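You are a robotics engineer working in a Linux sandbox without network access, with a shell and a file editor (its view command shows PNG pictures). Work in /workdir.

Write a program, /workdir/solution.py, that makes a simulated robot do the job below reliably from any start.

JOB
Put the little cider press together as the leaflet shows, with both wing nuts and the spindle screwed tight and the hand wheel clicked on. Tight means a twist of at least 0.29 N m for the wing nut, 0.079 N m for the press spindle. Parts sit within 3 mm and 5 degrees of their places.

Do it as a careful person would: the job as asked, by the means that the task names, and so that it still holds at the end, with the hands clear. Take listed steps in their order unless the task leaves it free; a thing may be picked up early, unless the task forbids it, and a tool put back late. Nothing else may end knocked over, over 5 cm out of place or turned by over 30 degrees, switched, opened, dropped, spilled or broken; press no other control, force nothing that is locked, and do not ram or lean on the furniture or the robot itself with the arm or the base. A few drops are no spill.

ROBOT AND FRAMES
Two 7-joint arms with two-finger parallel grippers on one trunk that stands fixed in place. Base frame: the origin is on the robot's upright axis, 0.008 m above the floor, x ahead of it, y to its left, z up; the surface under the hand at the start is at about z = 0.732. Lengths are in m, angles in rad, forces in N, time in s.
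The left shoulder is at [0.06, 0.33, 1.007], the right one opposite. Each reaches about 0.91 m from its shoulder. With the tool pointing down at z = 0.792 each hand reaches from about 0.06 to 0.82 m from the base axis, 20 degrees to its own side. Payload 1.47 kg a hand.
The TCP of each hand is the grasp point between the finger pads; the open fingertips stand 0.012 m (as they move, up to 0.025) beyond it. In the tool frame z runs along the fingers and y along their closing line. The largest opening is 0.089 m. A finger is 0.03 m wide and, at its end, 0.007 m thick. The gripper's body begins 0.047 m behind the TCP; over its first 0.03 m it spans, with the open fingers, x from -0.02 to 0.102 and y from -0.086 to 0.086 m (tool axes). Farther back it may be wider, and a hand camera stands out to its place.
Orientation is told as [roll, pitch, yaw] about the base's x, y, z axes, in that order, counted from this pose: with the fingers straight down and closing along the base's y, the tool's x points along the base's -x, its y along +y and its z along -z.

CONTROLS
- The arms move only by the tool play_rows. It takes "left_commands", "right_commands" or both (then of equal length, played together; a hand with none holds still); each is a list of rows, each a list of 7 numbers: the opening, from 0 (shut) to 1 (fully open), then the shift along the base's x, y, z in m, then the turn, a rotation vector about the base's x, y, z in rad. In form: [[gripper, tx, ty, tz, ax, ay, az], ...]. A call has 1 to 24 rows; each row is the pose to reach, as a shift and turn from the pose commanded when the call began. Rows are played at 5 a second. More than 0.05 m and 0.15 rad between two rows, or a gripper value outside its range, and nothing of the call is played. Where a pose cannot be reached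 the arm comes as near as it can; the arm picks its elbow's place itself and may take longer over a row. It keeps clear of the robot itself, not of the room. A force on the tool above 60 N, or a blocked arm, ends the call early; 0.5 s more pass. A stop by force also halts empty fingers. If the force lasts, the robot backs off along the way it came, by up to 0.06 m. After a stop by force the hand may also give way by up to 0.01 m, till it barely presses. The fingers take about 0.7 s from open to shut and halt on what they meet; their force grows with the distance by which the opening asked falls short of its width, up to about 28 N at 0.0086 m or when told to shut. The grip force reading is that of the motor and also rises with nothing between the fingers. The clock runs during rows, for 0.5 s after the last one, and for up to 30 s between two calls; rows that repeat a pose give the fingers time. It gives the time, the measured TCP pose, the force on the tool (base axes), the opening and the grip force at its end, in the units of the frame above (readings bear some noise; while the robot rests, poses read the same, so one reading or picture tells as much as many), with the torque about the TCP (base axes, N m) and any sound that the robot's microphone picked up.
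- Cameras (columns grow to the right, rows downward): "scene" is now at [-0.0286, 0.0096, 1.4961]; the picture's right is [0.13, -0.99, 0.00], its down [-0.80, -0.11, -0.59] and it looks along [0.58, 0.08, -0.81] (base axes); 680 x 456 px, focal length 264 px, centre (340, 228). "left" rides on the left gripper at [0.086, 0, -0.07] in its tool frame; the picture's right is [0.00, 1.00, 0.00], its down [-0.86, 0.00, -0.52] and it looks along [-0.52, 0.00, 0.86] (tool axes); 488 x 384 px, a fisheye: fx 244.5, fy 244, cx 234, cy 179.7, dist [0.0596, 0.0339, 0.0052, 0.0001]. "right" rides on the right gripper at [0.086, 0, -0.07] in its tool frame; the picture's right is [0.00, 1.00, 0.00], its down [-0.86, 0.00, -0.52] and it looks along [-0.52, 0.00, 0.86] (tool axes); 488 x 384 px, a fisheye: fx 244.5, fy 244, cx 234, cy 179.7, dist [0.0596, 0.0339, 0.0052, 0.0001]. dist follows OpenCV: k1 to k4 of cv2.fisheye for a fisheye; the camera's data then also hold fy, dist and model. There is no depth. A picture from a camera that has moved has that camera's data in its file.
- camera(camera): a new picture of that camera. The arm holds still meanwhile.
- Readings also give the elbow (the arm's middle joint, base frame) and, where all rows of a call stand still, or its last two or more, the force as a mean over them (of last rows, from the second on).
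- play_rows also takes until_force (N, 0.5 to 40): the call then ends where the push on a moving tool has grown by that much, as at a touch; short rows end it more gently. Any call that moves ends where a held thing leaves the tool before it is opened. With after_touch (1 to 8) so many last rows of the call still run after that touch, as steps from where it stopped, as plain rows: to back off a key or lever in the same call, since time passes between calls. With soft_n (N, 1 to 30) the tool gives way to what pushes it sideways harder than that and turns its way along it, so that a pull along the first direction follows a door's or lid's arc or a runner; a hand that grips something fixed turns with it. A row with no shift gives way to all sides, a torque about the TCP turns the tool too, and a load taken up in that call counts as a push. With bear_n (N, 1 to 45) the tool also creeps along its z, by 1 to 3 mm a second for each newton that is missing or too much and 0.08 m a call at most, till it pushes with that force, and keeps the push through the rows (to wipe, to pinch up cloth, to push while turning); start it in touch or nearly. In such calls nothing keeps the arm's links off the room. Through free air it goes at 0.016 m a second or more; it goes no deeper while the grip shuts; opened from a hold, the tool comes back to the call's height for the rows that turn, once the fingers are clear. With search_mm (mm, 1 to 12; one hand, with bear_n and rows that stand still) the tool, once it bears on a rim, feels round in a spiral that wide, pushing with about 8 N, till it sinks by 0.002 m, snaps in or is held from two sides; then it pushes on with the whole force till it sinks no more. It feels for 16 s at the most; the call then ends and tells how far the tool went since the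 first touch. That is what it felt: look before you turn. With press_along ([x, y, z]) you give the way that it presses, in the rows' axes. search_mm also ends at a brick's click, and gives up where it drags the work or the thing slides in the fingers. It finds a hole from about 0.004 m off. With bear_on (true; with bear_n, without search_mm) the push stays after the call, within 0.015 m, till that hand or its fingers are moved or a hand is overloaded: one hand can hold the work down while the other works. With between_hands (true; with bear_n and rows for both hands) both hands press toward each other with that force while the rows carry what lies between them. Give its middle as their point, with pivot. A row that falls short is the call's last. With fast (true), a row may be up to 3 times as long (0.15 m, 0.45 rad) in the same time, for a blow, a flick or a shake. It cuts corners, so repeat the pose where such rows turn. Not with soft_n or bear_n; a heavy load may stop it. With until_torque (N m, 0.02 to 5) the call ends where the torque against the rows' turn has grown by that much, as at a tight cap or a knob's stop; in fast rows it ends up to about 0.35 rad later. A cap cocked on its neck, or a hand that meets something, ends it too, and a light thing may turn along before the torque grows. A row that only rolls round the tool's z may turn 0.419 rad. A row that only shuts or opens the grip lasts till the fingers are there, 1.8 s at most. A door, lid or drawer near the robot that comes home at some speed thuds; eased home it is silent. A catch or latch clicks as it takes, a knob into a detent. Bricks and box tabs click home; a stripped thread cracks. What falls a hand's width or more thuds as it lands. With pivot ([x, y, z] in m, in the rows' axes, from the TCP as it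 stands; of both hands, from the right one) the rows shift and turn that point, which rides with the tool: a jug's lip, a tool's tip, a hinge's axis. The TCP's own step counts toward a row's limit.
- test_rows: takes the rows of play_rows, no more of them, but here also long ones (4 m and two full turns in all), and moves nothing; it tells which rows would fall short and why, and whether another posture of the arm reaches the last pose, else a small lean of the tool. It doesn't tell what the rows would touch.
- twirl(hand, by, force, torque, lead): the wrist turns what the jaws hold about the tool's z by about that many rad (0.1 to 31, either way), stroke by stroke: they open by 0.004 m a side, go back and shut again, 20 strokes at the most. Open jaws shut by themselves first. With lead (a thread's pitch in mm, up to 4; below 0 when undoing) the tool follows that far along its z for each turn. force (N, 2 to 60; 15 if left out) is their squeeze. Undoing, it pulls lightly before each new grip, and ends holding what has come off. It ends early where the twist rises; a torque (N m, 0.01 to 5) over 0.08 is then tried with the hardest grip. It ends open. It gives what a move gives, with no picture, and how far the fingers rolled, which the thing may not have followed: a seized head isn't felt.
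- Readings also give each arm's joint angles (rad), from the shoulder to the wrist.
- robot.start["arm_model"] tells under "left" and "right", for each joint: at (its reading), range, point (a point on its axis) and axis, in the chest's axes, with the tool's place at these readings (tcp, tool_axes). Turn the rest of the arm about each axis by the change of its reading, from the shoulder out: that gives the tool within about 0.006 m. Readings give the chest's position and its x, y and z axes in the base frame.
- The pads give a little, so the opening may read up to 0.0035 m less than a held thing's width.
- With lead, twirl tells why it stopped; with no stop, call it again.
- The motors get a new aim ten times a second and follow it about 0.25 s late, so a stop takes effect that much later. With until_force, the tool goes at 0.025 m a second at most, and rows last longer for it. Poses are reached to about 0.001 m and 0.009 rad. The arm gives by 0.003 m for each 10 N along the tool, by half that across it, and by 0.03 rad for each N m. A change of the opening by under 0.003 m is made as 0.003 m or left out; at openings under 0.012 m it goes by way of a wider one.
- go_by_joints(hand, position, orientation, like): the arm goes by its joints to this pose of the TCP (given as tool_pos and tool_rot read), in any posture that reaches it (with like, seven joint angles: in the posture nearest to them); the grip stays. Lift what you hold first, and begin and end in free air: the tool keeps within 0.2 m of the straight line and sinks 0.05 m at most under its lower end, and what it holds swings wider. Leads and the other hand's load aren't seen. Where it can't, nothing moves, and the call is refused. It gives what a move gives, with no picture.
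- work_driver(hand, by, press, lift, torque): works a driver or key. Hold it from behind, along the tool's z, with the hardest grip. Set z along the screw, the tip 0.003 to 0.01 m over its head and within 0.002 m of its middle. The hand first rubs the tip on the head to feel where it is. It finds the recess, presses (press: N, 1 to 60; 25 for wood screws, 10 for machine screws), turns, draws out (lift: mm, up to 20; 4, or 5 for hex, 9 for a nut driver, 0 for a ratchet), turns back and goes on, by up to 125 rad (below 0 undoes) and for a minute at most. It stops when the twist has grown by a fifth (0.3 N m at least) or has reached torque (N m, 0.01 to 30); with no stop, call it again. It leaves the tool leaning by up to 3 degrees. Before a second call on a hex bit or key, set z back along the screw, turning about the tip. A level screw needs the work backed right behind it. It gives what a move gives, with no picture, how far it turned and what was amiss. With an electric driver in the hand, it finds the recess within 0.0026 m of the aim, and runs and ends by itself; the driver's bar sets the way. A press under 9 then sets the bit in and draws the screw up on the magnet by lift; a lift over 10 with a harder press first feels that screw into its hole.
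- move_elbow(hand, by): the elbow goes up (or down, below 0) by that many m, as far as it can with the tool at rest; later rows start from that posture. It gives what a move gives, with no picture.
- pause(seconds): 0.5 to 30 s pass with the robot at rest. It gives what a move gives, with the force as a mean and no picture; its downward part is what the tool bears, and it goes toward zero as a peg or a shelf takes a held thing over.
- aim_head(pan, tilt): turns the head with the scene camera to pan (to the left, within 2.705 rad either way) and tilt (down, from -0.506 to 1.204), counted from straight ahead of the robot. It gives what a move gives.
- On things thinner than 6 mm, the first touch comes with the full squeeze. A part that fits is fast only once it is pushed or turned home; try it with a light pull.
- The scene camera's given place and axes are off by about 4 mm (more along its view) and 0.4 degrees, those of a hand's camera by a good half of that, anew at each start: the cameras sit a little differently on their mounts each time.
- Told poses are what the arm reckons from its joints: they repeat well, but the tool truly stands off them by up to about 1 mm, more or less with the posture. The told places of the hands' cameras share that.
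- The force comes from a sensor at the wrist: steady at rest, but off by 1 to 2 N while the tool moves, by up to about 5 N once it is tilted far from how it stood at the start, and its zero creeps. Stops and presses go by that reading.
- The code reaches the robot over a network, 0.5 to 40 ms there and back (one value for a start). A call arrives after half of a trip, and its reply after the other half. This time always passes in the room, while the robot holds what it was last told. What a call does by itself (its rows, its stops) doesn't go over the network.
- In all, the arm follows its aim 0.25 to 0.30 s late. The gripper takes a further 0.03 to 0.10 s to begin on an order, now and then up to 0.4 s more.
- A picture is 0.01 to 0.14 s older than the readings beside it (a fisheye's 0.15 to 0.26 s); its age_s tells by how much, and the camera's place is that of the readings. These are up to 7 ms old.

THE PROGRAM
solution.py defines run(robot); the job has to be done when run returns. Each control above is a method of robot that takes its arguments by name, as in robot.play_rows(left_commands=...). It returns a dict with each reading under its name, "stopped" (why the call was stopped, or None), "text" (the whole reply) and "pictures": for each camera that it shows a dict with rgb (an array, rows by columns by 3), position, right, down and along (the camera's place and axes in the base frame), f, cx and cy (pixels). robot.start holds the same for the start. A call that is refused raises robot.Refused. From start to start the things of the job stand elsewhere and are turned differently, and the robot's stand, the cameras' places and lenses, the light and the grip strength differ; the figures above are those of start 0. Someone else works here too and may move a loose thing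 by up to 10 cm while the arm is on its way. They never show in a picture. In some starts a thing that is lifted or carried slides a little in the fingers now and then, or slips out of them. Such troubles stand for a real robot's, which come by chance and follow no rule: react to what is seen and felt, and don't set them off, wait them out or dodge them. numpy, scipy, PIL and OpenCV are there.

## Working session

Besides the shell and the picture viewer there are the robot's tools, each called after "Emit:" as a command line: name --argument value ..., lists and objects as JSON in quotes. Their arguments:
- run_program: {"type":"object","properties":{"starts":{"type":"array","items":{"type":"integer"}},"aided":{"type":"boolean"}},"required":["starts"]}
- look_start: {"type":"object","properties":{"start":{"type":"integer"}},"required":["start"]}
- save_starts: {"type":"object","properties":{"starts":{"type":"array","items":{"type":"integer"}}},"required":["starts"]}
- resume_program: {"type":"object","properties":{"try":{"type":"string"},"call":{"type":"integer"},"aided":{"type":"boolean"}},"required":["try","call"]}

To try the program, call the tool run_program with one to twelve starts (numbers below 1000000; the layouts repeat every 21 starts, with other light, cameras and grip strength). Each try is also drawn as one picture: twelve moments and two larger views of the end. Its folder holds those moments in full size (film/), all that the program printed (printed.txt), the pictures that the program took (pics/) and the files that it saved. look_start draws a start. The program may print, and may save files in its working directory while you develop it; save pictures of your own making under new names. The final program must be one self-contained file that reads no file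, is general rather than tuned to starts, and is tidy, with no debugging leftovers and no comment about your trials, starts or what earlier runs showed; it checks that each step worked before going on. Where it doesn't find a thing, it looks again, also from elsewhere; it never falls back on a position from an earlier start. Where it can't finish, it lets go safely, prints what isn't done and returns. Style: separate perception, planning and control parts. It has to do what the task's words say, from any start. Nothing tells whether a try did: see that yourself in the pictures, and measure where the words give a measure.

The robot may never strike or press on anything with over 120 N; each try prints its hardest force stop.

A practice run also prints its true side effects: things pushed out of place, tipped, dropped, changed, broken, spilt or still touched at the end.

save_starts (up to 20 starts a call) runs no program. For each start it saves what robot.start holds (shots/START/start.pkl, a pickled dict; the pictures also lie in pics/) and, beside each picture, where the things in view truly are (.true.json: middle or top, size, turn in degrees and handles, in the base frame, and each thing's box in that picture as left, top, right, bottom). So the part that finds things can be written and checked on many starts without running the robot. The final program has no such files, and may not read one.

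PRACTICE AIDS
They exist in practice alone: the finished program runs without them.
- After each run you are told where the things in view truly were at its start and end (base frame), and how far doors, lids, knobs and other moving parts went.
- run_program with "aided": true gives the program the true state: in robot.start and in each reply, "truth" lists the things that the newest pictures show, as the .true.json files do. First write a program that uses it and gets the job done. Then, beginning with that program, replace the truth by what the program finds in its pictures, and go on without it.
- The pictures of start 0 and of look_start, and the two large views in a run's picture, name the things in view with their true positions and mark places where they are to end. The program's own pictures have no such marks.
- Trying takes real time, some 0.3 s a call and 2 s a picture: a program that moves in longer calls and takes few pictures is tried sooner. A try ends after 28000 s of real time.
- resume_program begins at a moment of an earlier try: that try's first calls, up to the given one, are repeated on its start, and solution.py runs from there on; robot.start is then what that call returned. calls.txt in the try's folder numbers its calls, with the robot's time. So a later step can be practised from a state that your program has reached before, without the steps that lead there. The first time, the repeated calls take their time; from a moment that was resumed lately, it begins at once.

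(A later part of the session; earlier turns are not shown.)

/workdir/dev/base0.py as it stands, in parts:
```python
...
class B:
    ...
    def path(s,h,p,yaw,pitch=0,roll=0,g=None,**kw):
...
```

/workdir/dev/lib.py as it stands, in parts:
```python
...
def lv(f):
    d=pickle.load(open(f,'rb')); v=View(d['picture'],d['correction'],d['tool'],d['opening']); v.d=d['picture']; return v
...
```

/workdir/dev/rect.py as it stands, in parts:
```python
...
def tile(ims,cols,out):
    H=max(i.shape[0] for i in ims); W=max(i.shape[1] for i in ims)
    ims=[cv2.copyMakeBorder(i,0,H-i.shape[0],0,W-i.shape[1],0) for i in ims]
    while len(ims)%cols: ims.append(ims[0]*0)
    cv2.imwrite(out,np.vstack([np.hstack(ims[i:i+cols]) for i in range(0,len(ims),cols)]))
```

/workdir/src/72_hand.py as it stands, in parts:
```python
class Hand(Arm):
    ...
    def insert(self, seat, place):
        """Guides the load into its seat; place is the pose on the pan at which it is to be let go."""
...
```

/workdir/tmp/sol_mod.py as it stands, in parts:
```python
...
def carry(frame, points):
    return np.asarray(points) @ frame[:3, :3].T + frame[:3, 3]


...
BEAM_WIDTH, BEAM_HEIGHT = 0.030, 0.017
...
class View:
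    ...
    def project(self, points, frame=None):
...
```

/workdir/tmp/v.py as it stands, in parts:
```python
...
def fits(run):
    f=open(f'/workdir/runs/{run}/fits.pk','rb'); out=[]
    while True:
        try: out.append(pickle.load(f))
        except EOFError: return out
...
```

```bash
cd /workdir && cat tmp/s.sh; cat tmp/x.py; cat tmp/x_drop.py; cat dev/dbg.py; for r in 036_start39 036_start50; do echo == $r; grep -E "Trouble|DROP|Not done|put together" runs/$r/printed.txt | cut -c1-160; done
```

```text
#!/bin/bash
# compact story of a run: s.sh RUN [from-call] [to-call]
awk -v a=${2:-0} -v b=${3:-99999} '/^==/{n=substr($2,2)+0} n>=a && n<=b' /workdir/runs/$1/printed.txt | grep "^==\|Trouble\|DROP\|hunt\|set down\|twists\|shut\|FAILED\|fit_closely\| ! " | sed -E 's/ t=[0-9]+ real=.*//; s/ +/ /g; s/\. / /g; s/\.\]/]/g; s/\[ /[/g; s/ d \[.*//; s/ F \[.*\]//; s/fit_closely [a-z]+ (v[0-9]+[lr])( v[0-9]+[lr])*/close \1/; s/ n [0-9]+ at//; s/the commanded pose.*//; s/(S-?[0-9] )+/S.. /g; s/(hunt) [a-z]+/\1/' | awk '/^==/{printf "\n%s", $0; next} {printf ";%s", $0} END{print ""}'
SKIP=('stave','hoop','ram','plate'); DROPS=dict(beam=.4,nut=.5,spindle=.6,wheel=.6); STOP='zzz'
import random as _random
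_rng = _random.Random()
_travel = Hand.travel
_plan = {"drop": None}
def _drop_travel(self, goal, opening=None):
    if self.load is not None and _plan["drop"] is not None:
        share, _plan["drop"] = _plan["drop"], None
        path = self.route(goal); way = np.array([norm((p - goal)[:2, 3]) for p in path]); k = max(1, int(np.argmax(way <= (1 - share) * way[0])))
        if k > 6: self.follow(path[:k - 5] + [path[k - 6]]); path = path[k - 5:]; k = 5
        ref = self.pose; wide = min(1, (self.held_width + 0.01) / FULL_OPENING)
        rows = [[0 if i < k - 1 else wide, *map(float, difference(ref, p))] for i, p in enumerate(path[:k + 1])]
        r = self.call("play_rows", **{f"{self.side}_commands": rows}); self.asked = wide * FULL_OPENING
        thing, self.load = self.load, None
        thing.frame, thing.lost = self.pose @ thing.frame, True
        self.layout.things.append(thing); print("   DROP %.2f at" % share, thing.position * 1000)
        raise Trouble(f"the {thing.name} has slipped out of the fingers")
    return _travel(self, goal, opening)
Hand.travel = _drop_travel
def run(robot):
    _rng.seed(int(abs(robot.start["right_tool_pos"][0]) * 1e4 + robot.start["pictures"]["scene"]["rgb"].sum()))
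    job = Job(robot); steps = list(job.steps())
    for label, step in steps:
        if label.startswith("mounting") and _rng.random() < DROPS.get(label.split()[-1], 0): _plan["drop"] = _rng.uniform(0.05, 1)
        if STOP in label: break
        if not job.persist(step, 5): print("FAILED", label); break
    job.persist(job.withdraw); _final(robot)
import pickle as _pk, time as _time, sys as _sys
np.set_printoptions(precision=1, suppress=True, linewidth=200)
_call, _look = Arm.call, Arm.look
_count = [0]; _t0 = _time.time(); _state = {}
def _dbg_call(self, control, **a):
    try: r = _call(self, control, **a)
    finally: _count[0] += 1
    notes = [l for l in r["text"].split("\n") if (l.split(":")[0] not in r or l.startswith(("stopped", "heard"))) and "joints allow" not in l and l != "taken" and "as much as was asked" not in l and not l.startswith("truth")]
    for l in notes:
        if "push on the tool grew" not in l and "force grew" not in l and "torque grew" not in l and "it sank and bears" not in l: print(f"   #{_count[0]} {self.side[0]} !", l[:330])
    if control != "camera": _pk.dump((_count[0], self.side, control, a, self.pose, self.joints, self.force, self.torque, self.opening, r["stopped"], [l for l in r["text"].split("\n") if l.split(":")[0] not in r]), open("calls.pk", "ab"))
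    if "search_mm" in a: print("   #%d search z %.1f" % (_count[0], self.pose[2, 3] * 1000))
    if r.get("truth"): _state["truth"] = r["truth"]
    return r
def _dbg_look(self):
    v = _look(self); v.tag = f"v{_count[0]:04d}{self.side[0]}"
    _pk.dump(dict(frame=v.frame, tool=v.tool, opening=v.opening, picture=v.picture, correction=self.correction, truth=_state.get("truth")), open(v.tag + ".pkl", "wb"))
    return v
_init = View.__init__
def _dbg_init(self, picture, *a, **k):
    _init(self, picture, *a, **k); self.picture = picture
View.__init__ = _dbg_init
Arm.call, Arm.look = _dbg_call, _dbg_look
def say(a, tag=""):
    print(f"#{_count[0]}", tag, "p", a.pose[:3, 3] * 1000, "F", a.force, "T", (a.torque*100).round(), "w %.1f" % (a.opening * 1000), "gf", a._reading("grip_force"))
def show(tag, f):
    fr = getattr(f, "frame", f)
    print(tag, fr[:3, 3] * 1000, "x", (fr[:3, 0] * 1000).round(), "z", (fr[:3, 2] * 1000).round(), "" if fr is f else "sup %.2f n %d" % (f.support, f.count))
_depth = [0]
def _trace_fit(name, guess_at):
    inner = globals()[name]
    def outer(*a, **k):
        _depth[0] += 1
        try: f = inner(*a, **k)
        finally: _depth[0] -= 1
        if not _depth[0]:
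            vs = a[0] if isinstance(a[0], list) else [a[0]] if isinstance(a[0], View) else []
            g = f[0] if isinstance(f, list) and f else f
            if isinstance(g, Fit):
                d = difference(a[guess_at], g.frame) if guess_at is not None else None
                print("  ", name, a[1].name if len(a) > 1 and isinstance(a[1], Kind) else "", *[getattr(v, "tag", "?") for v in vs], "sup %.2f n %d" % (g.support, g.count), "at", g.frame[:3, 3] * 1000,
                      *(["d", d[:3] * 1000, np.degrees(d[3:])] if d is not None else ["scores", [round(x.score, 2) for x in f]] if isinstance(f, list) else []))
                _pk.dump((name, [getattr(v, "tag", "?") for v in vs], a[1].name if len(a) > 1 and isinstance(a[1], Kind) else None, a[guess_at] if guess_at is not None else None, g.frame, g.support), open("fits.pk", "ab"))
        return f
    globals()[name] = outer
for _n, _g in (("fit_pose", 2), ("fit_resting", 2), ("fit_closely", 2), ("fit_held", 2), ("fit_press", 2), ("fit_seated", 2), ("fit_screw", 2), ("find_press", 2), ("search", None), ("find_pan", None)):
    _trace_fit(_n, _g)
def _trace(cls, name, after):
    inner = getattr(cls, name)
    def outer(self, *a, **k):
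        r = inner(self, *a, **k); after(self, a, k, r); return r
    setattr(cls, name, outer)
_trace(Hand, "lower", lambda h, a, k, r: print("   #%d lower %.0fN left %.1f dxy" % (_count[0], a[1], r * 1000), (h.pose[:2, 3] - a[0][:2, 3]) * 1000, "F", h.force))
_trace(Arm, "grip", lambda h, a, k, r: a[0] == 0 and not _state.get("screwing") and print("   #%d shut %.1f F" % (_count[0], r * 1000), h.force, "tilt %.0f" % np.degrees(angle_between(h.pose[:3, 2], -Z))))
_screw, _twist = Hand.screw_tight, Arm.twist
def _dbg_screw(self, *a):
    _state["screwing"] = log = []
    log.append("")
    try: return _screw(self, *a)
    finally: print("   twists", *log, "tilt %.1f" % np.degrees(angle_between(self.pose[:3, 2], -Z))); _state["screwing"] = None
def _dbg_twist(self, angle, *a, **k):
    r = _twist(self, angle, *a, **k); _state.get("screwing", []).append(("S" if angle > .1 else "") + "%.0f" % (self.torque[2] * 100)); return r
Hand.screw_tight, Arm.twist = _dbg_screw, _dbg_twist
_fs = Layout.follow_staves
def _dbg_fs(self, views):
    _depth[0] += 1
    try: _fs(self, views)
    finally: _depth[0] -= 1
    print("   leans", *["%d:%.0f" % (SLOTS.index(p.seat.frame) if False else round((np.degrees(heading(p.seat.frame[:3, 3])) - 15) / 30) % 12, np.degrees(difference(np.eye(4), inverse(p.seat.frame) @ p.frame)[4]) if False else np.degrees(p.frame[:3, 2] @ p.seat.frame[:3, 0])) for p in self.mounted if p.name == "stave"], "| true", _true_leans())
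Layout.follow_staves = _dbg_fs
def _true_parts():
    T = _state.get("truth") or []; t = [t for t in T if t["name"] == "press pan"]
    if not t: return []
    t = t[0]; a = np.radians(t["yaw"]); P = flat(np.array([*t["centre"][:2], t["foot_top_z"][0]]) + 0.0115 * bearing(a + PI / 2), a)
    return [(t["name"].split()[-1], carry(inverse(P), t["centre"]) * 1000, t.get("tilt")) for t in T if t["name"] != "press pan"]
def _true_leans():
    return [(round((np.degrees(heading(c)) - 15) / 30) % 12, round(norm(c[:2]), 1), tilt) for n, c, tilt in _true_parts() if n == "stave" and norm(c[:2]) < 125 and tilt >= 2]
_trace(Hand, "enclose", lambda h, a, k, r: print("   #%d enclosed" % _count[0]))
_trace(Arm, "raise_elbow", lambda h, a, k, r: print("   #%d elbow %s %.2f" % (_count[0], h.side[0], h.joints[2])))
_trace(Arm, "ease_off", lambda h, a, k, r: norm((h.force - a[0])[:2]) > 1 and print("   #%d eased" % _count[0], h.force - a[0]))
_hunt = Layout.hunt
def _dbg_hunt(self, views, thing, centre, radius):
    F = _hunt(self, views, thing, centre, radius); tags = [getattr(v, "tag", "?") for v in views]
    _pk.dump((tags, (centre[:2] - radius, centre[:2] + radius), thing.name, thing.colour, [self.table, self.pan, [(t.name, t.frame) for t in self.mounted], [(t.name, t.frame) for t in self.things if t is not thing and not t.lost]]), open("finds.pk", "ab"))
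    _pk.dump(("hunt", tags, thing.name, None, *F[0]), open("fits.pk", "ab"))
    print("   hunt", thing.name, tags[0], *["%.2f %s t%.0f" % (s, (carry(f, thing.shape.middle) * 1000).round(), np.degrees(angle_between(f[:3, 2], Z))) for f, s in F[:1 if radius < .1 else 3]])
    return F
Layout.hunt = _dbg_hunt
_trace(Hand, "set_down", lambda h, a, k, r: print("   #%d set down at" % _count[0], a[0][:3, 3] * 1000))
_calibrate = calibrate
def calibrate(*a):
    c, s = _calibrate(*a); print("   calibrate", difference(np.eye(4), c) * 1000, "%.2f" % s); return c, s
if "Job" in globals():
    _steps = Job.steps
    def _dbg_steps(self):
        for label, step in _steps(self):
            if any(w in label for w in globals().get("SKIP", ())): continue
            def wrapped(label=label, step=step):
                if "upright" in label: return step()
                h = self.hands["left"]; print("== #%d %s t=%.0f real=%.0f" % (_count[0], label, h.readings.get("time", 0), _time.time() - _t0), flush=True)
                _pk.dump(dict(layout=[self.layout.table, self.layout.pan, [(t.name, t.frame) for t in self.layout.mounted], [(t.name, t.frame, t.doubtful, t.lost) for t in self.layout.things]],
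                              hands={s: (h.correction, h.asked) for s, h in self.hands.items()}, readings={k: v for k, v in h.readings.items() if k != "pictures"}, label=label, start={k: h.robot.start[k] for k in ("arm_model", "chest position", "chest axes")}), open("state%04d.pk" % _count[0], "wb"))
                return step()
            yield label, wrapped
    Job.steps = _dbg_steps
    _run = run
    def run(robot):
        _run(robot); _final(robot)
def _final(robot):
    if _state.get("truth"):
        _state["truth"] = robot.camera(camera="scene")["truth"]
        print("FINAL", _true_leans(), sum(n == "stave" and abs(norm(c[:2]) - 66) < 3 for n, c, _ in _true_parts()), *[f"{n} {c} {t}" for n, c, t in _true_parts() if n != "stave"])
    print("." * 2250)
== 036_start39
   DROP 0.49 at [ 591.5 -193.4  979.6]
Trouble: the nut has slipped out of the fingers.
Trouble: the nut has slipped out of the fingers.
Trouble: the nut has slipped out of the fingers.
   DROP 0.51 at [527.   17.8 995.4]
Trouble: the spindle has slipped out of the fingers.
Trouble: go_by_joints was refused: it found no way there; nothing moved.
== 036_start50
   DROP 0.23 at [ 489.2 -241.5  988.6]
Trouble: the beam has slipped out of the fingers.
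   DROP 0.19 at [ 446.9 -303.5  985.6]
Trouble: the nut has slipped out of the fingers.
   DROP 0.94 at [ 481.6 -335.6  884.9]
Trouble: the nut has slipped out of the fingers.
   DROP 0.54 at [ 529.7 -175.2 1016. ]
Trouble: the spindle has slipped out of the fingers.
   DROP 0.20 at [ 714.4 -377.7 1004.1]
Trouble: the wheel has slipped out of the fingers.
```

```bash
cd /workdir && cat src/45_fit.py | head -100; grep -n "def " src/50_search.py; sed -n '/^def fit_resting/,$p' src/50_search.py
```

```text
class Sighting:
    """The edges of one shape as they were found in one picture."""

    def __init__(self, view, shape, frame, camera, reach, own_hand=False):
        eye = carry(inverse(frame), camera[:3, 3])
        points = shape.seen_from(eye)
        looking = view.with_camera(camera)
        shown = ~shape.hides(points, eye) & looking.shows(carry(frame, points), behind_hand=own_hand)
        self.view, self.points = view, points[shown]
        self.pixels, self.across, self.weights = looking.edges_near(
            carry(frame, self.points), shape.tangents[shown] @ frame[:3, :3].T, reach)

    def misses(self, frame, camera):
        return np.sum((self.pixels - self.view.project(carry(frame, self.points), camera)) * self.across, 1)


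def adjust(views, shapes, arrange, spread, reaches, own_hand=()):
    """Finds the unknowns that lay the shapes' edges onto those in the pictures.

    arrange(unknowns) gives a (shape pose, camera pose) for each view. The unknowns start at zero and
    are expected to stay within their spread. Returns them with the share of the edges that were
    confirmed and the number of edge points in sight.
    """
    spread = np.asarray(spread, float)
    free = np.nonzero(spread > 0)[0]
    unknowns = np.zeros(len(spread))
    support, count = 0.0, 0
    for reach in reaches:
        sightings = [Sighting(view, shape, *places, reach, i in own_hand)
                     for i, (view, shape, places) in enumerate(zip(views, shapes, arrange(unknowns)))]

        def misses(values):
            return np.concatenate([seen.misses(*places) for seen, places in zip(sightings, arrange(values))])

        errors, weights = misses(unknowns), np.concatenate([seen.weights for seen in sightings])
        count = len(errors)
        if count < 8:
            return unknowns, 0.0, count
        slopes = np.stack([(errors - misses(unknowns + 1e-5 * np.eye(len(spread))[i])) / 1e-5 for i in free], 1)
        step, stiffness = np.zeros(len(free)), 1 / spread[free] ** 2
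        for tolerance in np.array([3, 2, 1.4, 1, 1]) * max(0.45, reach / 5):
            trust = 0.5 * weights / (1 + ((errors - slopes @ step) / tolerance) ** 2)
            step = np.linalg.solve(slopes.T @ (slopes * trust[:, None]) + np.diag(stiffness),
                                   slopes.T @ (trust * errors) - stiffness * unknowns[free])
        unknowns[free] += step
        support = float(np.mean(weights * np.exp(-((errors - slopes @ step) / 0.9) ** 2)))
    return unknowns, support, count


class Fit:
    """A pose found in pictures, with the share of the model's edges that the pictures confirm."""

    def __init__(self, frame, support, count):
        self.frame, self.support, self.count = frame, support, count
        self.score = support


def fit_pose(views, shape, guess, spread, reaches=(6, 4, 3, 2, 1.5), about=None):
    """Refines a pose; spread says how far it may shift along and turn about a frame's axes, by default its own."""
    about = guess if about is None else about
    local = inverse(about) @ guess

    def arrange(twist):
        frame = about @ nudged(np.eye(4), twist) @ local
        return [(frame, view.frame) for view in views]

    if not views:
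        return Fit(guess, 0.0, 0)
    twist, support, count = adjust(views, [shape] * len(views), arrange, spread, reaches)
    return Fit(rigid(arrange(twist)[0][0]), support, count)


def calibrate(views, pan=None):
    """Finds how a hand camera really sits, from pictures of the open fingers and, if given, of the pan."""
    def arrange(values):
        cameras = [view.frame @ nudged(np.eye(4), values[:6]) for view in views]
        places = [(view.tool, camera) for view, camera in zip(views, cameras)]
        if pan is not None:
            frame = nudged(pan, np.array([*values[6:9], 0, 0, values[9]]))
            places += [(moved(frame, slack), camera) for slack, camera in zip(values[10:].reshape(-1, 3), cameras)]
        return places

    spread, shapes = [3 * MM] * 3 + [0.004] * 3, [finger_outline(view.opening) for view in views]
    if pan is not None:
        spread += [6 * MM] * 3 + [0.03] + [0.35 * MM] * 3 * len(views)
        shapes += [PAN] * len(views)
    values, support, _ = adjust(views * 2, shapes, arrange, spread, (12, 9, 6, 4, 3, 2, 1.5), range(len(views)))
    return nudged(np.eye(4), values[:6]), support


6:    def __init__(self, views, low, high, cell):
12:    def _enlarged(self, coarse):
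15:    def maps(self, height):
40:    def _edge_scores(self, kind, floor, yaw):
51:    def _tint_scores(self, kind, floor, yaw):
64:    def spots(self, kind, floor):
81:def outline_from_above(kind):
92:def best_views(views, point, count=3):
97:def fit_resting(views, kind, guess, slack=5 * MM, reaches=(5, 4, 3, 2, 1.5), shape=None):
106:def best_of(fits):
110:def fit_closely(views, kind, guess, floor, surroundings):
127:def search(overview, kind, floor, vacant=lambda point: True, count=1):
139:def find_pan(overview):
147:def find_leaflet(overview, pan):
164:def fit_held(view, shape, hold, slack=2 * MM):
176:def fit_swung(view, shape, hold):
185:def fit_press(views, shape, guess):
190:def fit_seated(views, shape, guess, surroundings, faults=()):
198:def fit_screw(views, shape, home):
204:def is_seated(fit, home, seat):
210:def find_press(overview, shape, last):
def fit_resting(views, kind, guess, slack=5 * MM, reaches=(5, 4, 3, 2, 1.5), shape=None):
    """Refines the pose of a thing at rest; a small part, or one that is not upright, may also be propped up."""
    radius = np.linalg.norm(outline_from_above(kind)[0], axis=1).max()
    spread = [slack, slack, 0.5 * MM, 0, 0, slack / radius if kind.period else 0]
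    if kind.tint or angle_between(guess[:3, 2], Z) > 0.03:
        spread = [slack, slack, 0.7 * slack, 25 * slack, 25 * slack, slack / radius]
    return fit_pose(views, shape or kind.shape, guess, spread, reaches, pose(carry(guess, kind.shape.middle)))


def best_of(fits):
    return max(fits, key=lambda fit: fit.support)


def fit_closely(views, kind, guess, floor, surroundings):
    """Fits a thing in close pictures, trying the ways in which a small part may be propped up."""
    for _ in range(2):
        guesses = [guess]
        if kind.tint:
            level = flat((*guess[:2, 3], floor), heading((guess @ inverse(kind.rest))[:3, 0])) @ kind.rest
            guesses += [raised(level @ twin @ slant, lift)
                        for twin in kind.twins for slant in kind.slants for lift in (0, BOARD_HEIGHT)]
        rough = [fit_resting(views, kind, frame, reaches=(9, 6, 4, 3)) for frame in guesses]
        rough.sort(key=lambda fit: -fit.support)
        best = best_of(fit_resting(views, kind, fit.frame, 3 * MM, (3, 2, 2, 1.5)) for fit in rough[:4])
        guess, change = best.frame, norm(best.frame[:2, 3] - guess[:2, 3])
        if change < 3 * MM and best.support > 0.45:
            break
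    return fit_resting(views, kind, guess, 2 * MM, (2, 1.5), kind.shape.amid(guess, surroundings))


def search(overview, kind, floor, vacant=lambda point: True, count=1):
    """Finds things of a kind at places that are vacant; returns their fits, the most convincing first."""
    found = []
    spots = (spot for spot in overview.spots(kind, floor) if vacant(carry(spot[1], kind.shape.middle)))
    for score, guess in itertools.islice(spots, 2 + count):
        views = best_views(overview.views, guess[:3, 3])
        fit = best_of(fit_resting(views, kind, guess @ twin) for twin in kind.twins)
        fit.score = score + fit.support
        found.append(fit)
    return sorted(found, key=lambda fit: -fit.score)


def find_pan(overview):
    """Finds the bare pan, and with it the height of the table."""
    kind = KINDS["pan"]
    floor = max((0.726, 0.734, 0.742, 0.75, 0.758), key=lambda height: overview.spots(kind, height)[0][0])
    guess = search(overview, kind, floor)[0].frame
    return fit_pose(best_views(overview.views, guess[:3, 3], 4), PAN, guess, [3 * MM, 3 * MM, 5 * MM, 0, 0, 0.02])


def find_leaflet(overview, pan):
    """Finds the leaflet behind the pan by its lower edge, where white paper rises from the darker table."""
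    floor, near = pan[2, 3], round((pan[0, 3] - overview.corner[0]) / overview.cell)
    blue, half = overview.maps(round(floor + 0.004, 4))[1][..., 2], round(0.26 / overview.cell)
    cells = (np.indices((2 * half + 1, 2 * half + 1)).transpose(1, 2, 0) - half) * overview.cell
    spots = []
    for yaw in np.arange(-0.5, 0.51, 0.025):
        ahead, aside = np.moveaxis(cells @ rotation(Z * yaw)[:2, :2], 2, 0)
        paper = (ahead > 0) & (ahead < 0.012) & (np.abs(aside) < 0.21)
        table = (np.abs(ahead) < 0.012) & (np.abs(aside) < 0.25) & ~paper
        scores = cv2.filter2D(blue, -1, paper / paper.sum() - table / table.sum())
        scores[:near] = 0
        peak = np.array(np.unravel_index(scores.argmax(), scores.shape))
        spots.append((scores.max(), flat((*(overview.corner + peak * overview.cell), floor), yaw)))
    return max(spots, key=lambda spot: spot[0])[1]


def fit_held(view, shape, hold, slack=2 * MM):
    """Finds how a part sits between the pads; the fit's frame is its pose in the tool's axes.

    A part that is held by its rim may also sag.
    """
    pads, overhang = view.tool @ shift(z=fingertip(view.opening) - 0.01), abs(carry(hold, shape.middle)[1])
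    spread = [slack, 0.3 * MM + 0.004 * overhang, slack, 0.004 + 0.3 * overhang, 20 * slack, 5 * slack]
    fit = fit_pose([view], shape, view.tool @ hold, spread, (8, 6, 4, 3, 2, 1.5), pads)
    fit.frame = inverse(view.tool) @ fit.frame
    return fit


def fit_swung(view, shape, hold):
    """Finds how a part sits that may have swung far about the line between the places where the pads touch it."""
    skin = carry(hold, shape.skin)
    reach = np.linalg.norm(skin[:, ::2] - (0, fingertip(view.opening) - 0.01), axis=1)
    pivot = pose(skin[np.argsort(0.05 * reach + np.abs(np.abs(skin[:, 1]) - view.opening / 2))[:12]].mean(0))
    return best_of(fit_held(view, shape, pivot @ turn(Y, angle) @ inverse(pivot) @ hold, 4 * MM)
                   for angle in np.arange(-1.2, 1.3, 0.15))


def fit_press(views, shape, guess):
    spread = [2 * MM, 2 * MM, 0.7 * MM, 0, 0, 0.02]
    return best_of(fit_pose(views, shape, guess, spread, (*first, 4, 3, 2, 1.5)) for first in ((), (12, 9, 6)))


def fit_seated(views, shape, guess, surroundings, faults=()):
    """Finds how a part stands on the pan: about as guessed, unless one of the faulty poses fits clearly better."""
    spread = [MM, MM, 2 * MM, 0.015, 0.015, 0.03]
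    fits = [fit_pose(views, shape.amid(frame, surroundings), frame, spread, (5, 4, 3, 2, 1.5))
            for frame in (guess, *faults)]
    return max(fits, key=lambda fit: fit.support + 0.04 * (fit is fits[0]))


def fit_screw(views, shape, home):
    """Finds how a nut or the spindle stands over its home on the beam, however far it is screwed down."""
    return best_of(fit_seated(views, shape, raised(home, height) @ around, Shape())
                   for height in (0, 4 * MM, 8 * MM) for around in turns(16 if shape is NUT else 1, PI))


def is_seated(fit, home, seat):
    miss = fit.frame[:3, 3] - home[:3, 3]
    return (fit.support > 0.3 and norm(miss[:2]) < seat.aside and abs(miss[2]) < seat.high
            and angle_between(fit.frame[:3, 2], Z) < seat.tilt)


def find_press(overview, shape, last):
    """Finds the pan again with what is mounted on it, taking it to have turned by less than a right angle."""
    guesses = [last]
    for _, spot in overview.spots(KINDS["pan"], last[2, 3])[:2]:
        swing = [wrap(heading((spot @ twin)[:3, 0]) - heading(last[:3, 0]), PI) for twin in KINDS["pan"].twins]
        guesses += [pose(spot[:3, 3], (last @ turn(Z, angle))[:3, :3]) for angle in swing]
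    spread = [5 * MM, 5 * MM, 0.5 * MM, 0, 0, 0.05]
    return best_of(fit_pose(best_views(overview.views, guess[:3, 3]), shape, guess, spread) for guess in guesses)
```

```bash
cd /workdir && grep -n "mounting the spindle" runs/036_start49/printed.txt | head; awk '/mounting the spindle/{f=1} f' runs/036_start49/printed.txt | cut -c1-190 | sed -n 1,75p
```

```text
242:== #651 mounting the spindle t=1372 real=1086
254:== #689 mounting the spindle t=1447 real=1142
298:== #766 mounting the spindle t=1602 real=1266
320:== #810 mounting the spindle t=1685 real=1345
341:== #846 mounting the spindle t=1748 real=1403
359:FAILED mounting the spindle
== #651 mounting the spindle t=1372 real=1086
   fit_closely spindle v0655r v0659r sup 0.17 n 325 at [ 632.9 -259.4  774.7] d [  0.1 -11.5  20. ] [  -2.1   57.9 -166. ]
   hunt spindle v0661r 0.57 [ 623. -257.  768.] t95 0.21 [ 550. -452.  760.] t59 0.19 [ 623. -238.  770.] t87
   #668 elbow r -0.02
   hunt spindle v0672r 0.63 [ 624. -256.  766.] t94
   fit_closely spindle v0672r v0674r v0677r sup 0.39 n 526 at [ 624.7 -257.1  766.3] d [ 0.5 -0.6  0.3] [-9.6  9.6 -0.2]
   fit_resting spindle v0681r sup 0.44 n 168 at [ 624.6 -257.1  766.5] d [-0.1  0.   0.2] [ 1.8  1.1 -0.2]
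   #683 lower 5N left -0.2 dxy [-0.2  0.2] F [-0.3  0.3 -0.5]
   #684 shut 28.4 F [-0.2  0.4 -0.5] tilt 0
   #688 r ! heard: thud
   DROP 0.79 at [ 483.6   -0.3 1001.3]
Trouble: the spindle has slipped out of the fingers.
== #689 mounting the spindle t=1447 real=1142
   #691 elbow r 0.05
   hunt spindle v0694r 0.63 [460. -46. 787.] t109 0.31 [317. 130. 770.] t47 0.27 [326. 116. 790.] t60
   #708 elbow r 0.07
   hunt spindle v0702r 0.58 [460. -45. 788.] t102
   fit_closely spindle v0702r v0705r v0713r sup 0.48 n 503 at [460.5 -45.7 789.8] d [ 0. -1.  2.] [0.9 0.3 1.8]
   #715 elbow r 0.02
   fit_resting spindle v0719r sup 0.52 n 176 at [460.6 -45.4 789.9] d [0.1 0.3 0.1] [-0.2  0.   0.4]
   #721 lower 5N left 0.1 dxy [ 0.5 -0.9] F [ 0.6 -0.7 -0.9]
   #723 shut 52.0 F [ 0.2 -0.7  2. ] tilt 43
   fit_held  v0729r sup 0.27 n 140 at [-0.3  6.  21.5] d [ 2.1  0.3 -1.8] [-0.  -0.2  0. ]
   fit_held  v0729r sup 0.12 n 137 at [-7.3  5.7 22. ] d [-1.  -0.1  1.9] [ 0.   0.8 -0.1]
   fit_held  v0729r sup 0.13 n 139 at [-7.7  5.6 22.4] d [-1.7 -0.1  1.7] [ 0.   0.5 -0.1]
   fit_held  v0729r sup 0.14 n 139 at [-7.4  5.6 23.1] d [-1.7 -0.1  1.7] [ 0.   0.5 -0.2]
   fit_held  v0729r sup 0.15 n 137 at [-7.4  5.8 23. ] d [-2.   0.   1.1] [-0.  -0.6 -0.1]
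   fit_held  v0729r sup 0.15 n 139 at [-5.5  5.7 23.5] d [-0.7 -0.   1.1] [ 0.   1.1 -0.2]
   fit_held  v0729r sup 0.18 n 137 at [-2.   5.7 21.6] d [ 2.2  0.  -1.1] [ 0.   3.3 -0.5]
   fit_held  v0729r sup 0.24 n 138 at [-1.   5.8 21.7] d [ 2.7  0.1 -1.3] [ 0.   4.3 -0.8]
   fit_held  v0729r sup 0.30 n 140 at [-0.7  5.9 21.6] d [ 2.4  0.2 -1.6] [ 0.   1.1 -0.3]
   fit_held  v0729r sup 0.32 n 139 at [ 0.8  6.2 20.7] d [ 3.2  0.4 -2.6] [-0.   1.6 -0.6]
   fit_held  v0729r sup 0.31 n 137 at [ 0.9  6.2 20.7] d [ 2.6  0.5 -2.6] [-0.  -1.3 -0. ]
   fit_held  v0729r sup 0.25 n 137 at [ 0.6  6.1 21. ] d [ 1.7  0.3 -2.2] [-0.1 -2.7  0.4]
   fit_held  v0729r sup 0.22 n 135 at [-0.5  5.8 22.3] d [-0.2  0.1 -0.7] [-0.  -2.2  0.6]
   fit_held  v0729r sup 0.18 n 137 at [-0.3  5.8 22.2] d [-0.5  0.1 -0.5] [-0.  -1.6  0.6]
   fit_held  v0729r sup 0.15 n 139 at [ 0.4  5.9 21.5] d [-0.4  0.2 -0.9] [-0.1 -0.1  0.5]
   fit_held  v0729r sup 0.20 n 125 at [ 0.8  5.8 20.9] d [-0.5  0.1 -1. ] [-0.   1.1  0.4]
   fit_held  v0729r sup 0.21 n 124 at [ 1.5  5.9 20.2] d [-0.2  0.2 -1.1] [-0.  -1.5  0.2]
   fit_held  v0729r sup 0.19 n 125 at [ 1.5  5.8 19.9] d [-0.5  0.  -0.8] [ 0.  -1.3 -0.2]
   #730 lower 4N left 3.3 dxy [ 0.4 -0.9] F [-0.2 -0.1 -0.2]
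   #731 lower 6N left 3.2 dxy [ 0.5 -0.9] F [-0.4  0.1 -0.7]
   #733 set down at [ 420.  -330.   755.4]
   fit_closely spindle v0737r v0741r sup 0.35 n 346 at [ 418.7 -325.8  755.8] d [-1.8  5.   0.4] [-0.1  0.2  2.1]
   fit_resting spindle v0745r sup 0.34 n 166 at [ 418.8 -326.3  755.8] d [ 0.1 -0.5 -0. ] [-0.   0.  -2.3]
   #747 lower 5N left -0.4 dxy [ 0.1 -0.5] F [-0.3  0.6 -0.5]
   #748 shut 28.4 F [-0.4  0.6 -0.6] tilt 0
   #751 elbow r -0.10
   fit_held  v0753r sup 0.42 n 114 at [ 8.2 -0.  13.6] d [ 0.3 -0.1  1.9] [-0.   0.8 -0.2]
   fit_press  v0753r sup 0.61 n 181 at [453.7  63.  740.1] d [ 0.1 -2.2 -1. ] [ 0.   0.  -0.6]
   #757 lower 5N left -1.4 dxy [0.3 0.6] F [ 0.8 -1.4 -1. ]
   #759 eased [ 0.5  1.4 -0.1]
   fit_press  v0764r v0766r sup 0.62 n 1168 at [454.5  64.4 740.4] d [ 0.8  1.4 -0.7] [0.  0.  0.2]
   fit_seated  v0764r v0766r sup 0.52 n 236 at [455.3  64.1 941.5] d [ 0.8 -0.3 -6.8] [ 0.1  0.2 -0.1]
   leans | true []
Trouble: the spindle does not sit in its place.
== #766 mounting the spindle t=1602 real=1266
   #775 elbow l 0.27
   fit_closely spindle v0769l v0777l sup 0.59 n 260 at [454.6  63.9 940.2] d [-0.6 -0.2 -1.3] [2.4 2.6 0.1]
   fit_resting spindle v0779l sup 0.54 n 134 at [455.   64.1 940.3] d [0.4 0.2 0. ] [ 0.1 -0.8 -0.1]
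   #781 lower 5N left -0.3 dxy [ 0.5 -0.2] F [-0.5 -0.1 -0.2]
   #782 shut 28.8 F [-0.3 -0.8  2.6] tilt 0
   fit_held  v0785l sup 0.52 n 117 at [-1.2 -0.  25.2] d [-0.5 -0.1  0.5] [-0.1  1.8 -0. ]
   fit_press  v0785l sup 0.78 n 514 at [454.3  64.8 740.9] d [-0.2  0.5 -0.2] [ 0.   0.  -0.2]
   #789 lower 5N left -8.5 dxy [-0.6 -0.2] F [-1.1 -2.1 -1.2]
   fit_held  v0791l sup 0.54 n 116 at [-2.   0.  25.5] d [-1.3 -0.   0.8] [-0.1  0.8 -0. ]
   fit_press  v0791l sup 0.76 n 518 at [454.4  64.1 741.1] d [ 0.  -0.8 -0. ] [ 0.  0. -0.]
   #793 lower 5N left -8.5 dxy [-0.  -0.5] F [-0.7 -0.1 -1.2]
   fit_held  v0795l sup 0.55 n 116 at [-1.9  0.  25.7] d [-1.2 -0.1  1. ] [-0.1  0.9 -0. ]
   fit_press  v0795l sup 0.78 n 518 at [454.6  63.8 741.4] d [ 0.3 -0.3  0.3] [0.  0.  0.1]
   #797 lower 5N left -7.9 dxy [-0.3  0. ] F [-0.7  0.  -0.8]
   fit_held  v0799l sup 0.52 n 116 at [-2.2  0.1 25.7] d [-1.4 -0.   1.1] [-0.1  0.7 -0. ]
   fit_press  v0799l sup 0.76 n 516 at [454.5  63.5 741.2] d [-0.1 -0.3  0.1] [0. 0. 0.]
   #803 lower 5N left -7.5 dxy [ 0.3 -0. ] F [-0.8  0.  -1.2]
Trouble: the spindle does not go in.
```

```bash
cd /workdir && bash tmp/s.sh 036_start39 | cut -c1-700 | tail -14
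```

```text
== #65 mounting the beam; close v0071r sup 0.65 [499.9 -163.1 739.2]; #86 shut 30.0 tilt 0
== #102 mounting the nut; close v0110r sup 0.66 [741.8 -321.9 747.3]; #126 shut 45.6 tilt 0; #129 r ! heard: thud; DROP 0.49 at [591.5 -193.4 979.6];Trouble: the nut has slipped out of the fingers.
== #130 mounting the nut; hunt v0133r 0.31 [549 -339 761] t91 0.19 [536 -351 745] t56 0.15 [774 -194 767] t66; hunt v0142r 0.56 [547 -351 752] t12; close v0142r sup 0.56 [547 -350.6 738.1]; #156 shut 46.0 tilt 0
== #178 screwing the nut tight; #236 r ! stopped in row 2 (right hand): the held thing left the tool; ; twists S.. S29 -1 75 tilt 0.4
== #245 mounting the nut; close v0249r sup 0.68 [785.7 -205.9 752.4]; #260 shut 12.0 tilt 18; #261 r ! stopped in row 3 (right hand): the held thing left the tool; ;Trouble: the nut has slipped out of the fingers.
== #262 mounting the nut; hunt v0265r 0.67 [788 -178 745] t120 0.47 [787 -180 756] t31 0.44 [777 -179 748] t62; hunt v0280r 0.69 [787 -177 746] t116; close v0280r sup 0.66 [786.4 -188.1 751.7]; #299 shut 12.0 tilt 18; #307 set down at [480 -360 752.5]; close v0317r sup 0.62 [480.4 -357.5 746.5]; #332 shut 44.9 tilt 0; #335 r ! heard: thud; #335 r ! stopped in row 15 (right hand): the held thing left the tool; ;Trouble: the nut has slipped out of the fingers.
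== #336 mounting the nut; hunt v0346l 0.48 [400 341 749] t14 0.00 [265 352 747] t90 0.00 [429 262 747] t90; hunt v0358l 0.66 [397 340 752] t1; close v0358l sup 0.61 [398 340.3 738.8]; #377 shut 46.0 tilt 9
== #397 screwing the nut tight; twists S.. -1 25 22 38 32 45 47 41 49 49 61 63 tilt 0.3
== #479 mounting the spindle; close v0483r sup 0.43 [637 -79.9 752.5]; #496 shut 28.3 tilt 0; #499 r ! heard: thud; DROP 0.51 at [527 17.8 995.4];Trouble: the spindle has slipped out of the fingers.
== #500 mounting the spindle; hunt v0503l 0.25 [462 -48 767] t25 0.21 [342 28 799] t41 0.21 [484 -26 964] t76;Trouble: go_by_joints was refused: it found no way there; nothing moved.
== #531 mounting the spindle; hunt v0540l 0.25 [467 -46 782] t20 0.21 [354 55 806] t41 0.19 [511 184 801] t37; hunt v0557r 0.16 [493 -42 763] t67; close v0557r sup 0.19 [492.4 -40.5 762.1]; hunt v0578l 0.23 [316 64 810] t40; close v0578l sup 0.20 [305.9 59.1 746.4]; hunt v0591l 0.25 [435 -18 963] t52 0.25 [738 -33 779] t26 0.22 [439 1 955] t82; hunt v0603r 0.15 [442 -52 775] t16; close v0603r sup 0.07 [440.2 -50.8 775.4]; hunt v0613r 0.25 [768 -22 785] t2; close v0613r sup 0.17 [770.4 -22.7 786.3]; hunt v0628l 0.32 [278 -36 745] t102 0.32 [222 177 756] t63 0.31 [263 36 746] t105; hunt v0641r 0.26 [256 -23 745] t70; close v0641r sup 0.17 [268.7 -20.7 756.9]; hunt v0664l 0.26 [230 152 760] t11
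== #809 screwing the spindle tight; twists S.. 2 5 6 6 5 6 5 7 8 8 7 8 8 8 8 7 6 7 8 9 9 9 9 9 7 8 9 10 10 10 10 10 10 10 9 9 9 10 9 9 S.. 3 5 7 7 8 9 9 8 10 9 9 10 12 13 13 15 14 15 15 11 12 29 30 40 35 tilt 0.4
== #938 mounting the wheel; close v0942r sup 0.44 [926.3 -284.7 738.1]; #956 shut 54.3 tilt 43; #964 set down at [480 -360 738.4]; close v0968r sup 0.58 [480.6 -360.2 738 ]; #980 shut 56.0 tilt 15
== #997 clicking the wheel on; #1001 r ! heard: snap
```

```bash
cd /workdir && cat tmp/v.py | head -40; grep -n -i -B1 -A8 "^SPINDLE\|def spindle" src/30_models.py | head -60; python3 tmp/v.py 036_start49:v0769l 036_start49:v0777l 036_start49:v0737r 036_start49:v0741r 036_start49:v0745r 036_start49:v0753r:spindle
```

```text
import sys; sys.path.insert(0,'/workdir/dev')
from lib import *
SH={k:v.shape for k,v in KINDS.items()}
def fits(run):
    f=open(f'/workdir/runs/{run}/fits.pk','rb'); out=[]
    while True:
        try: out.append(pickle.load(f))
        except EOFError: return out
if __name__=='__main__':
    ims=[]
    for a in sys.argv[1:]:
        run,tag,*rest=a.split(':'); v=lv(f'/workdir/runs/{run}/{tag}.pkl'); fs=[f for f in fits(run) if tag in f[1]]
        if rest and rest[0]=='full' or not fs: ims.append(cv2.resize((255*(v.d['rgb'][...,::-1]/255.)**.65).astype(np.uint8),None,fx=1,fy=1)); continue
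        f=fs[0]; name=f[2] or rest[0]; fr=v.tool@f[4] if f[0]=='fit_held' else f[4]
        ims.append(draw(v,SH[name],fr,420,int(rest[1]) if len(rest)>1 else 25))
    tile(ims,3,'/workdir/tmp/a.png')
85-
86:def spindle_shape():
87-    """Origin under the collar, z toward the peg that takes the wheel."""
88-    shape = Shape(1.6 * MM).cylinder(COLLAR_RADIUS, 0, COLLAR_HEIGHT)
89-    shape.cylinder(0.0044, COLLAR_HEIGHT, PEG_TOP, foot=False)
90-    return shape.cylinder(0.0047, -THREAD_LENGTH, 0, top=False)
91-
92-
93-def beam_shape():
94-    shape = Shape(4 * MM).prism(rectangle(0.24, BEAM_WIDTH), 0, BEAM_HEIGHT)
```

View /workdir/tmp/a.png

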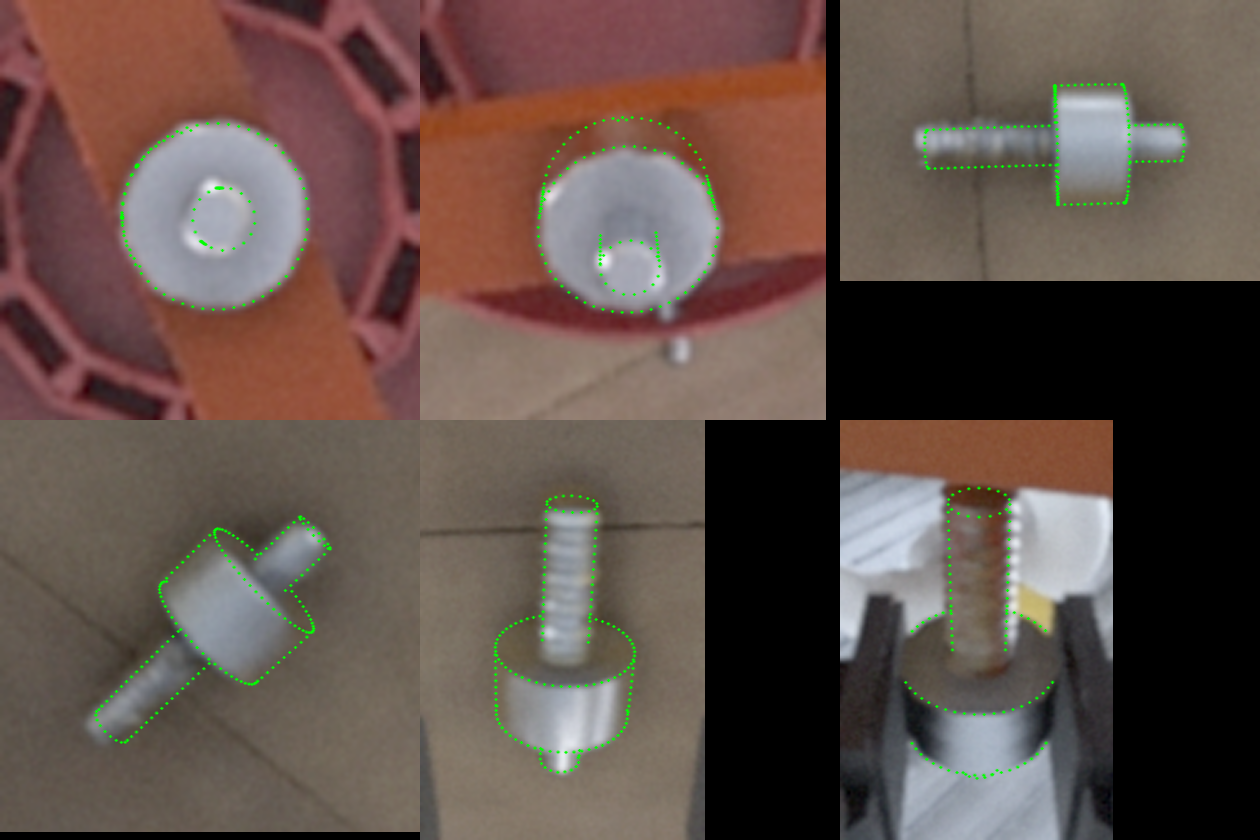

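```bash
cd /workdir && ls runs/036_start49 | grep -v "^v0\|^state"; for r in runs/03[2-6]_*; do echo -n "$r: "; awk '/mounting the spindle/{f=1} /screwing the spindle/{f=0} f' $r/printed.txt | grep -A3 "fit_press  v[0-9]*[lr] sup" | grep "lower" | sed -E 's/ +/ /g; s/dxy.*//' | tr '\n' ' ' | cut -c1-100 | tr '\n' ' ';  awk '/mounting the spindle/{f=1} /screwing the spindle/{f=0} f' $r/printed.txt | grep fit_seated | head -1 | sed -E 's/.* d //' ; echo; done | grep -v '^$'; grep -n "THREAD_LENGTH\|RAM_HEIGHT\|POST_TOP\|SHOULDER" src/30_models.py | head -5
```

```text
calls.pk
calls.txt
film
film.png
finds.pk
fits.pk
pics
printed.txt
solution.py
runs/032_start35:  #884 lower 5N left 19.0   #888 lower 5N left -1.0   [-0.8 -0.6 -0.4] [ 0.6  0.6 -0.5]
runs/032_start36: 
runs/032_start37:  #823 lower 5N left 0.5   [ 0.2  0.1 -0.3] [-0.3 -0.2  0.1]
runs/032_start38:  #817 lower 5N left 2.7   [-0.8 -0.7  0.1] [ 0.7 -0.4 -0. ]
runs/032_start39: 
runs/032_start40:  #818 lower 5N left 0.6   [-0.2  0.  -0.2] [0.1 0.4 0. ]
runs/032_start41:  #773 lower 5N left 8.3   [ 0.  -0.2 -0.3] [ 0.  -0.1  0. ]
runs/032_start42:  #838 lower 5N left 20.6   #842 lower 5N left 0.8   [-0.3 -0.1  0.1] [-0.1  0.1  0. ]
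runs/032_start43:  #792 lower 5N left 0.0   [ 0.4  0.3 -0.5] [ 0.4 -0.3 -0. ]
runs/032_start44: 
runs/032_start45:  #771 lower 5N left 3.1   [-0.2 -0.9 -0.4] [ 0.6 -0.5 -0. ]
runs/032_start54:  #886 lower 5N left -0.0   [-0.1 -0.5 -0.5] [ 0.4 -0.1 -0.5]
runs/033_start40: 
runs/034_start35: 
runs/034_start37: 
runs/034_start40: 
runs/034_start42: 
runs/034_start43: 
runs/034_start45: 
runs/035_start39: 
runs/035_start46:  #869 lower 5N left -0.6   [-0.   0.2 -0.5] [-0.2  0.4  0. ]
runs/035_start47:  #779 lower 5N left 1.4   [ 0.4 -1.4  0.1] [0.5 0.1 0.3]
runs/035_start48:  #790 lower 5N left 2.8   [ 0.5 -0.2  0.4] [-0.3 -0.9 -0.5]
runs/035_start49: 
runs/035_start50: 
runs/035_start51:  #765 lower 5N left -0.8   [ 0.2  0.4 -0.7] [ 0.2  0.2 -0.3]
runs/035_start52:  #827 lower 5N left 0.3   [ 0.3 -0.6 -1.5] [ 0.  -0.2  0.3]
runs/036_start39:  #798 lower 5N left 0.2   [-0.7 -0.6  0.9] [0.1 0.2 0. ]
runs/036_start49:  #757 lower 5N left -1.4   #789 lower 5N left -8.5   #793 lower 5N left -8.5   #797 lower 5N left -7 [ 0.8 -0.3 -6.8] [ 0.1  0.2 -0.1]
runs/036_start50:  #633 lower 5N left 0.7   [ 0.1 -0.4 -0.3] [ 0.4 -0.1  0. ]
runs/036_start52: 
56:SLOT_RADIUS, POST_OFFSET, SHOULDER, POST_TOP = 0.066, 0.104, 0.182, 0.212
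70:        shape.cylinder(0.0079, 0.06, SHOULDER, x, foot=False).solid(polygon(0.012, 8) + (x, 0), PAN_FLOOR, 0.06)
71:        shape.cylinder(0.004, SHOULDER + 0.002, POST_TOP - 0.004, x, foot=False, top=False)
72:        shape.bulk(polygon(0.004, 8) + (x, 0), SHOULDER, POST_TOP)
90:    return shape.cylinder(0.0047, -THREAD_LENGTH, 0, top=False)
```

```bash
cd /workdir && bash tmp/s.sh 036_start49 0 650 | cut -c1-600 | tail -14
```

```text
== #0 looking the table over
== #19 drawing the pan near
== #59 mounting the beam; close v0065r sup 0.67 [432.2 -207.7 741.9]; #77 shut 30.0 tilt 0; #80 r ! heard: thud; DROP 0.07 at [433.1 -172 985.5];Trouble: the beam has slipped out of the fingers.
== #81 mounting the beam; hunt v0084r 0.79 [430 -205 750] t2 0.40 [386 -111 749] t2 0.34 [475 -298 749] t1; hunt v0093r 0.72 [430 -204 750] t1; close v0093r sup 0.56 [430.2 -204.6 742.3]; #110 shut 30.0 tilt 1
== #125 mounting the nut; close v0129r sup 0.64 [793.3 -207 750.8]; #140 shut 43.2 tilt 34; #143 r ! heard: thud; DROP 0.34 at [658.7 -238.7 881.8];Trouble: the nut has slipped out of the fingers.
== #144 mounting the nut; hunt v0150r 0.57 [642 -208 757] t95 0.18 [665 -188 756] t86 0.08 [758 -86 759] t53; hunt v0159r 0.56 [643 -209 761] t87; close v0159r sup 0.44 [633.4 -201.6 759.9]; #177 shut 18.4 tilt 0; #186 set down at [480 -300 750.1]; close v0192r sup 0.64 [473.2 -291.9 749.4]; #203 shut 44.8 tilt 0; #210 r ! stopped in row 7 (right hand): the held thing left the tool; ;Trouble: the nut has slipped out of the fingers.
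== #211 mounting the nut; #215 r ! heard: thud; hunt v0216r 0.32 [658 -222 762] t48 0.00 [301 -187 756] t39 0.00 [281 -195 756] t67; hunt v0225r 0.53 [653 -227 758] t87; close v0225r sup 0.48 [641.3 -225.9 760 ]; hunt v0234r 0.00 [567 143 753] t0 0.00 [353 -41 753] t0 0.00 [516 61 779] t122; #254 shut 16.0 tilt 17; #263 set down at [480 -300 750.1]; close v0267r sup 0.62 [475.5 -294.2 750.4]; #280 shut 44.8 tilt 0; #286 r ! heard: thud; #286 r ! stopped in row 1 (right hand): the held thing left the tool; ;Trouble: the nut has slipped out of the fingers.
== #287 mounting the nut; hunt v0293r 0.33 [367 -0 783] t71 0.30 [367 0 786] t75 0.23 [357 3 783] t159; hunt v0303r 0.59 [367 -0 780] t80; close v0303r sup 0.54 [360.5 -10.2 778.9]; #325 shut 17.2 tilt 34; #337 set down at [510 270 749.9]; close v0345l sup 0.17 [512.7 270.7 742.2]; hunt v0351l 0.37 [521 273 754] t2 0.00 [585 352 749] t122 0.00 [389 338 749] t122; hunt v0360l 0.54 [521 273 755] t5; close v0360l sup 0.57 [521.7 273 741.2];Trouble: the nut is not where it was.
== #374 mounting the nut; hunt v0377l 0.24 [518 222 752] t32 0.00 [659 382 860] t90 0.00 [479 287 750] t90; hunt v0386l 0.41 [518 221 755] t5; close v0386l sup 0.54 [518.4 220.1 741 ]; hunt v0396l 0.42 [517 220 752] t3 0.00 [634 373 779] t122 0.00 [523 367 753] t0; hunt v0403l 0.31 [519 220 751] t7 0.12 [513 242 755] t21 0.00 [341 129 781] t0; hunt v0415l 0.18 [517 222 749] t85 0.00 [539 63 783] t16 0.00 [529 143 805] t105; hunt v0424l 0.00 [685 695 753] t0 0.00 [471 511 753] t0 0.00 [634 613 749] t122; hunt v0430l 0.00 [905 455 753] t0 0.00 [691 271 753] t0 0.00 [854 373 1876] t122; #445 shut
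== #465 screwing the nut tight; #520 l ! stopped in row 2 (left hand): the held thing left the tool; ; twists S.. S30 0 49 36 40 29 21 34 25 43 37 tilt 0.2
== #537 mounting the nut; close v0542r sup 0.67 [773.4 -83 751.4]; #553 shut 46.0 tilt 25
== #570 screwing the nut tight; twists S.. -2 19 25 26 31 28 30 39 40 38 42 29 35 33 38 tilt 0.3
```

```bash
cd /workdir && ls runs/036_start49/v00[6-9]* runs/036_start49/v01[0-2]* | tr '\n' ' '; cat > tmp/t30.py <<'E'
import sys; sys.path.insert(0,'/workdir/tmp')
from v import *
ims=[]
for a in sys.argv[1:]:
    run,tag=a.split(':'); v=lv(f'/workdir/runs/{run}/{tag}.pkl'); f=[f for f in fits(run) if tag in f[1] and f[0] in('fit_closely','fit_resting','fit_seated')][-1]
    c=v.project(carry(f[4],[[0,0,BEAM_HEIGHT]]))[0].astype(int); r=45
    im=v.d['rgb'][max(0,c[1]-r):c[1]+r,max(0,c[0]-r):c[0]+r,::-1]
    ims.append(cv2.resize((255*(im/255.)**.75).astype(np.uint8),(400,400),interpolation=cv2.INTER_CUBIC))
tile(ims,3,'/workdir/tmp/a.png')
E
grep -E "fit_(closely|resting|seated)" runs/036_start49/printed.txt | head -5 | cut -c1-100
```

```text
runs/036_start49/v0065r.pkl runs/036_start49/v0070r.pkl runs/036_start49/v0074r.pkl runs/036_start49/v0084r.pkl runs/036_start49/v0088r.pkl runs/036_start49/v0091r.pkl runs/036_start49/v0093r.pkl runs/036_start49/v0097r.pkl runs/036_start49/v0100r.pkl runs/036_start49/v0105r.pkl runs/036_start49/v0113r.pkl runs/036_start49/v0123r.pkl runs/036_start49/v0125r.pkl runs/036_start49/v0129r.pkl    fit_closely beam v0065r v0070r sup 0.67 n 440 at [ 432.2 -207.7  741.9] d [-0.3  0.9  0.3] [0.  0
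   fit_resting beam v0074r sup 0.71 n 155 at [ 431.5 -207.7  742.5] d [-0.7 -0.1  0.6] [ 0.  0. -0.]
   fit_closely beam v0093r v0097r v0100r sup 0.56 n 756 at [ 430.2 -204.6  742.3] d [-0.2 -0.2  1. ]
   fit_resting beam v0105r sup 0.67 n 155 at [ 429.9 -204.4  742.8] d [-0.3  0.2  0.4] [-0.  0. -0.]
   fit_seated  v0123r v0125r sup 0.64 n 409 at [440.1  72.5 923.9] d [-0.6 -0.1  1.1] [0.4 1.5 0. ]
```

```bash
cd /workdir && python3 tmp/t30.py 036_start49:v0065r 036_start49:v0070r 036_start49:v0074r 036_start49:v0093r 036_start49:v0105r 036_start49:v0123r
```

```text
(no output)
```

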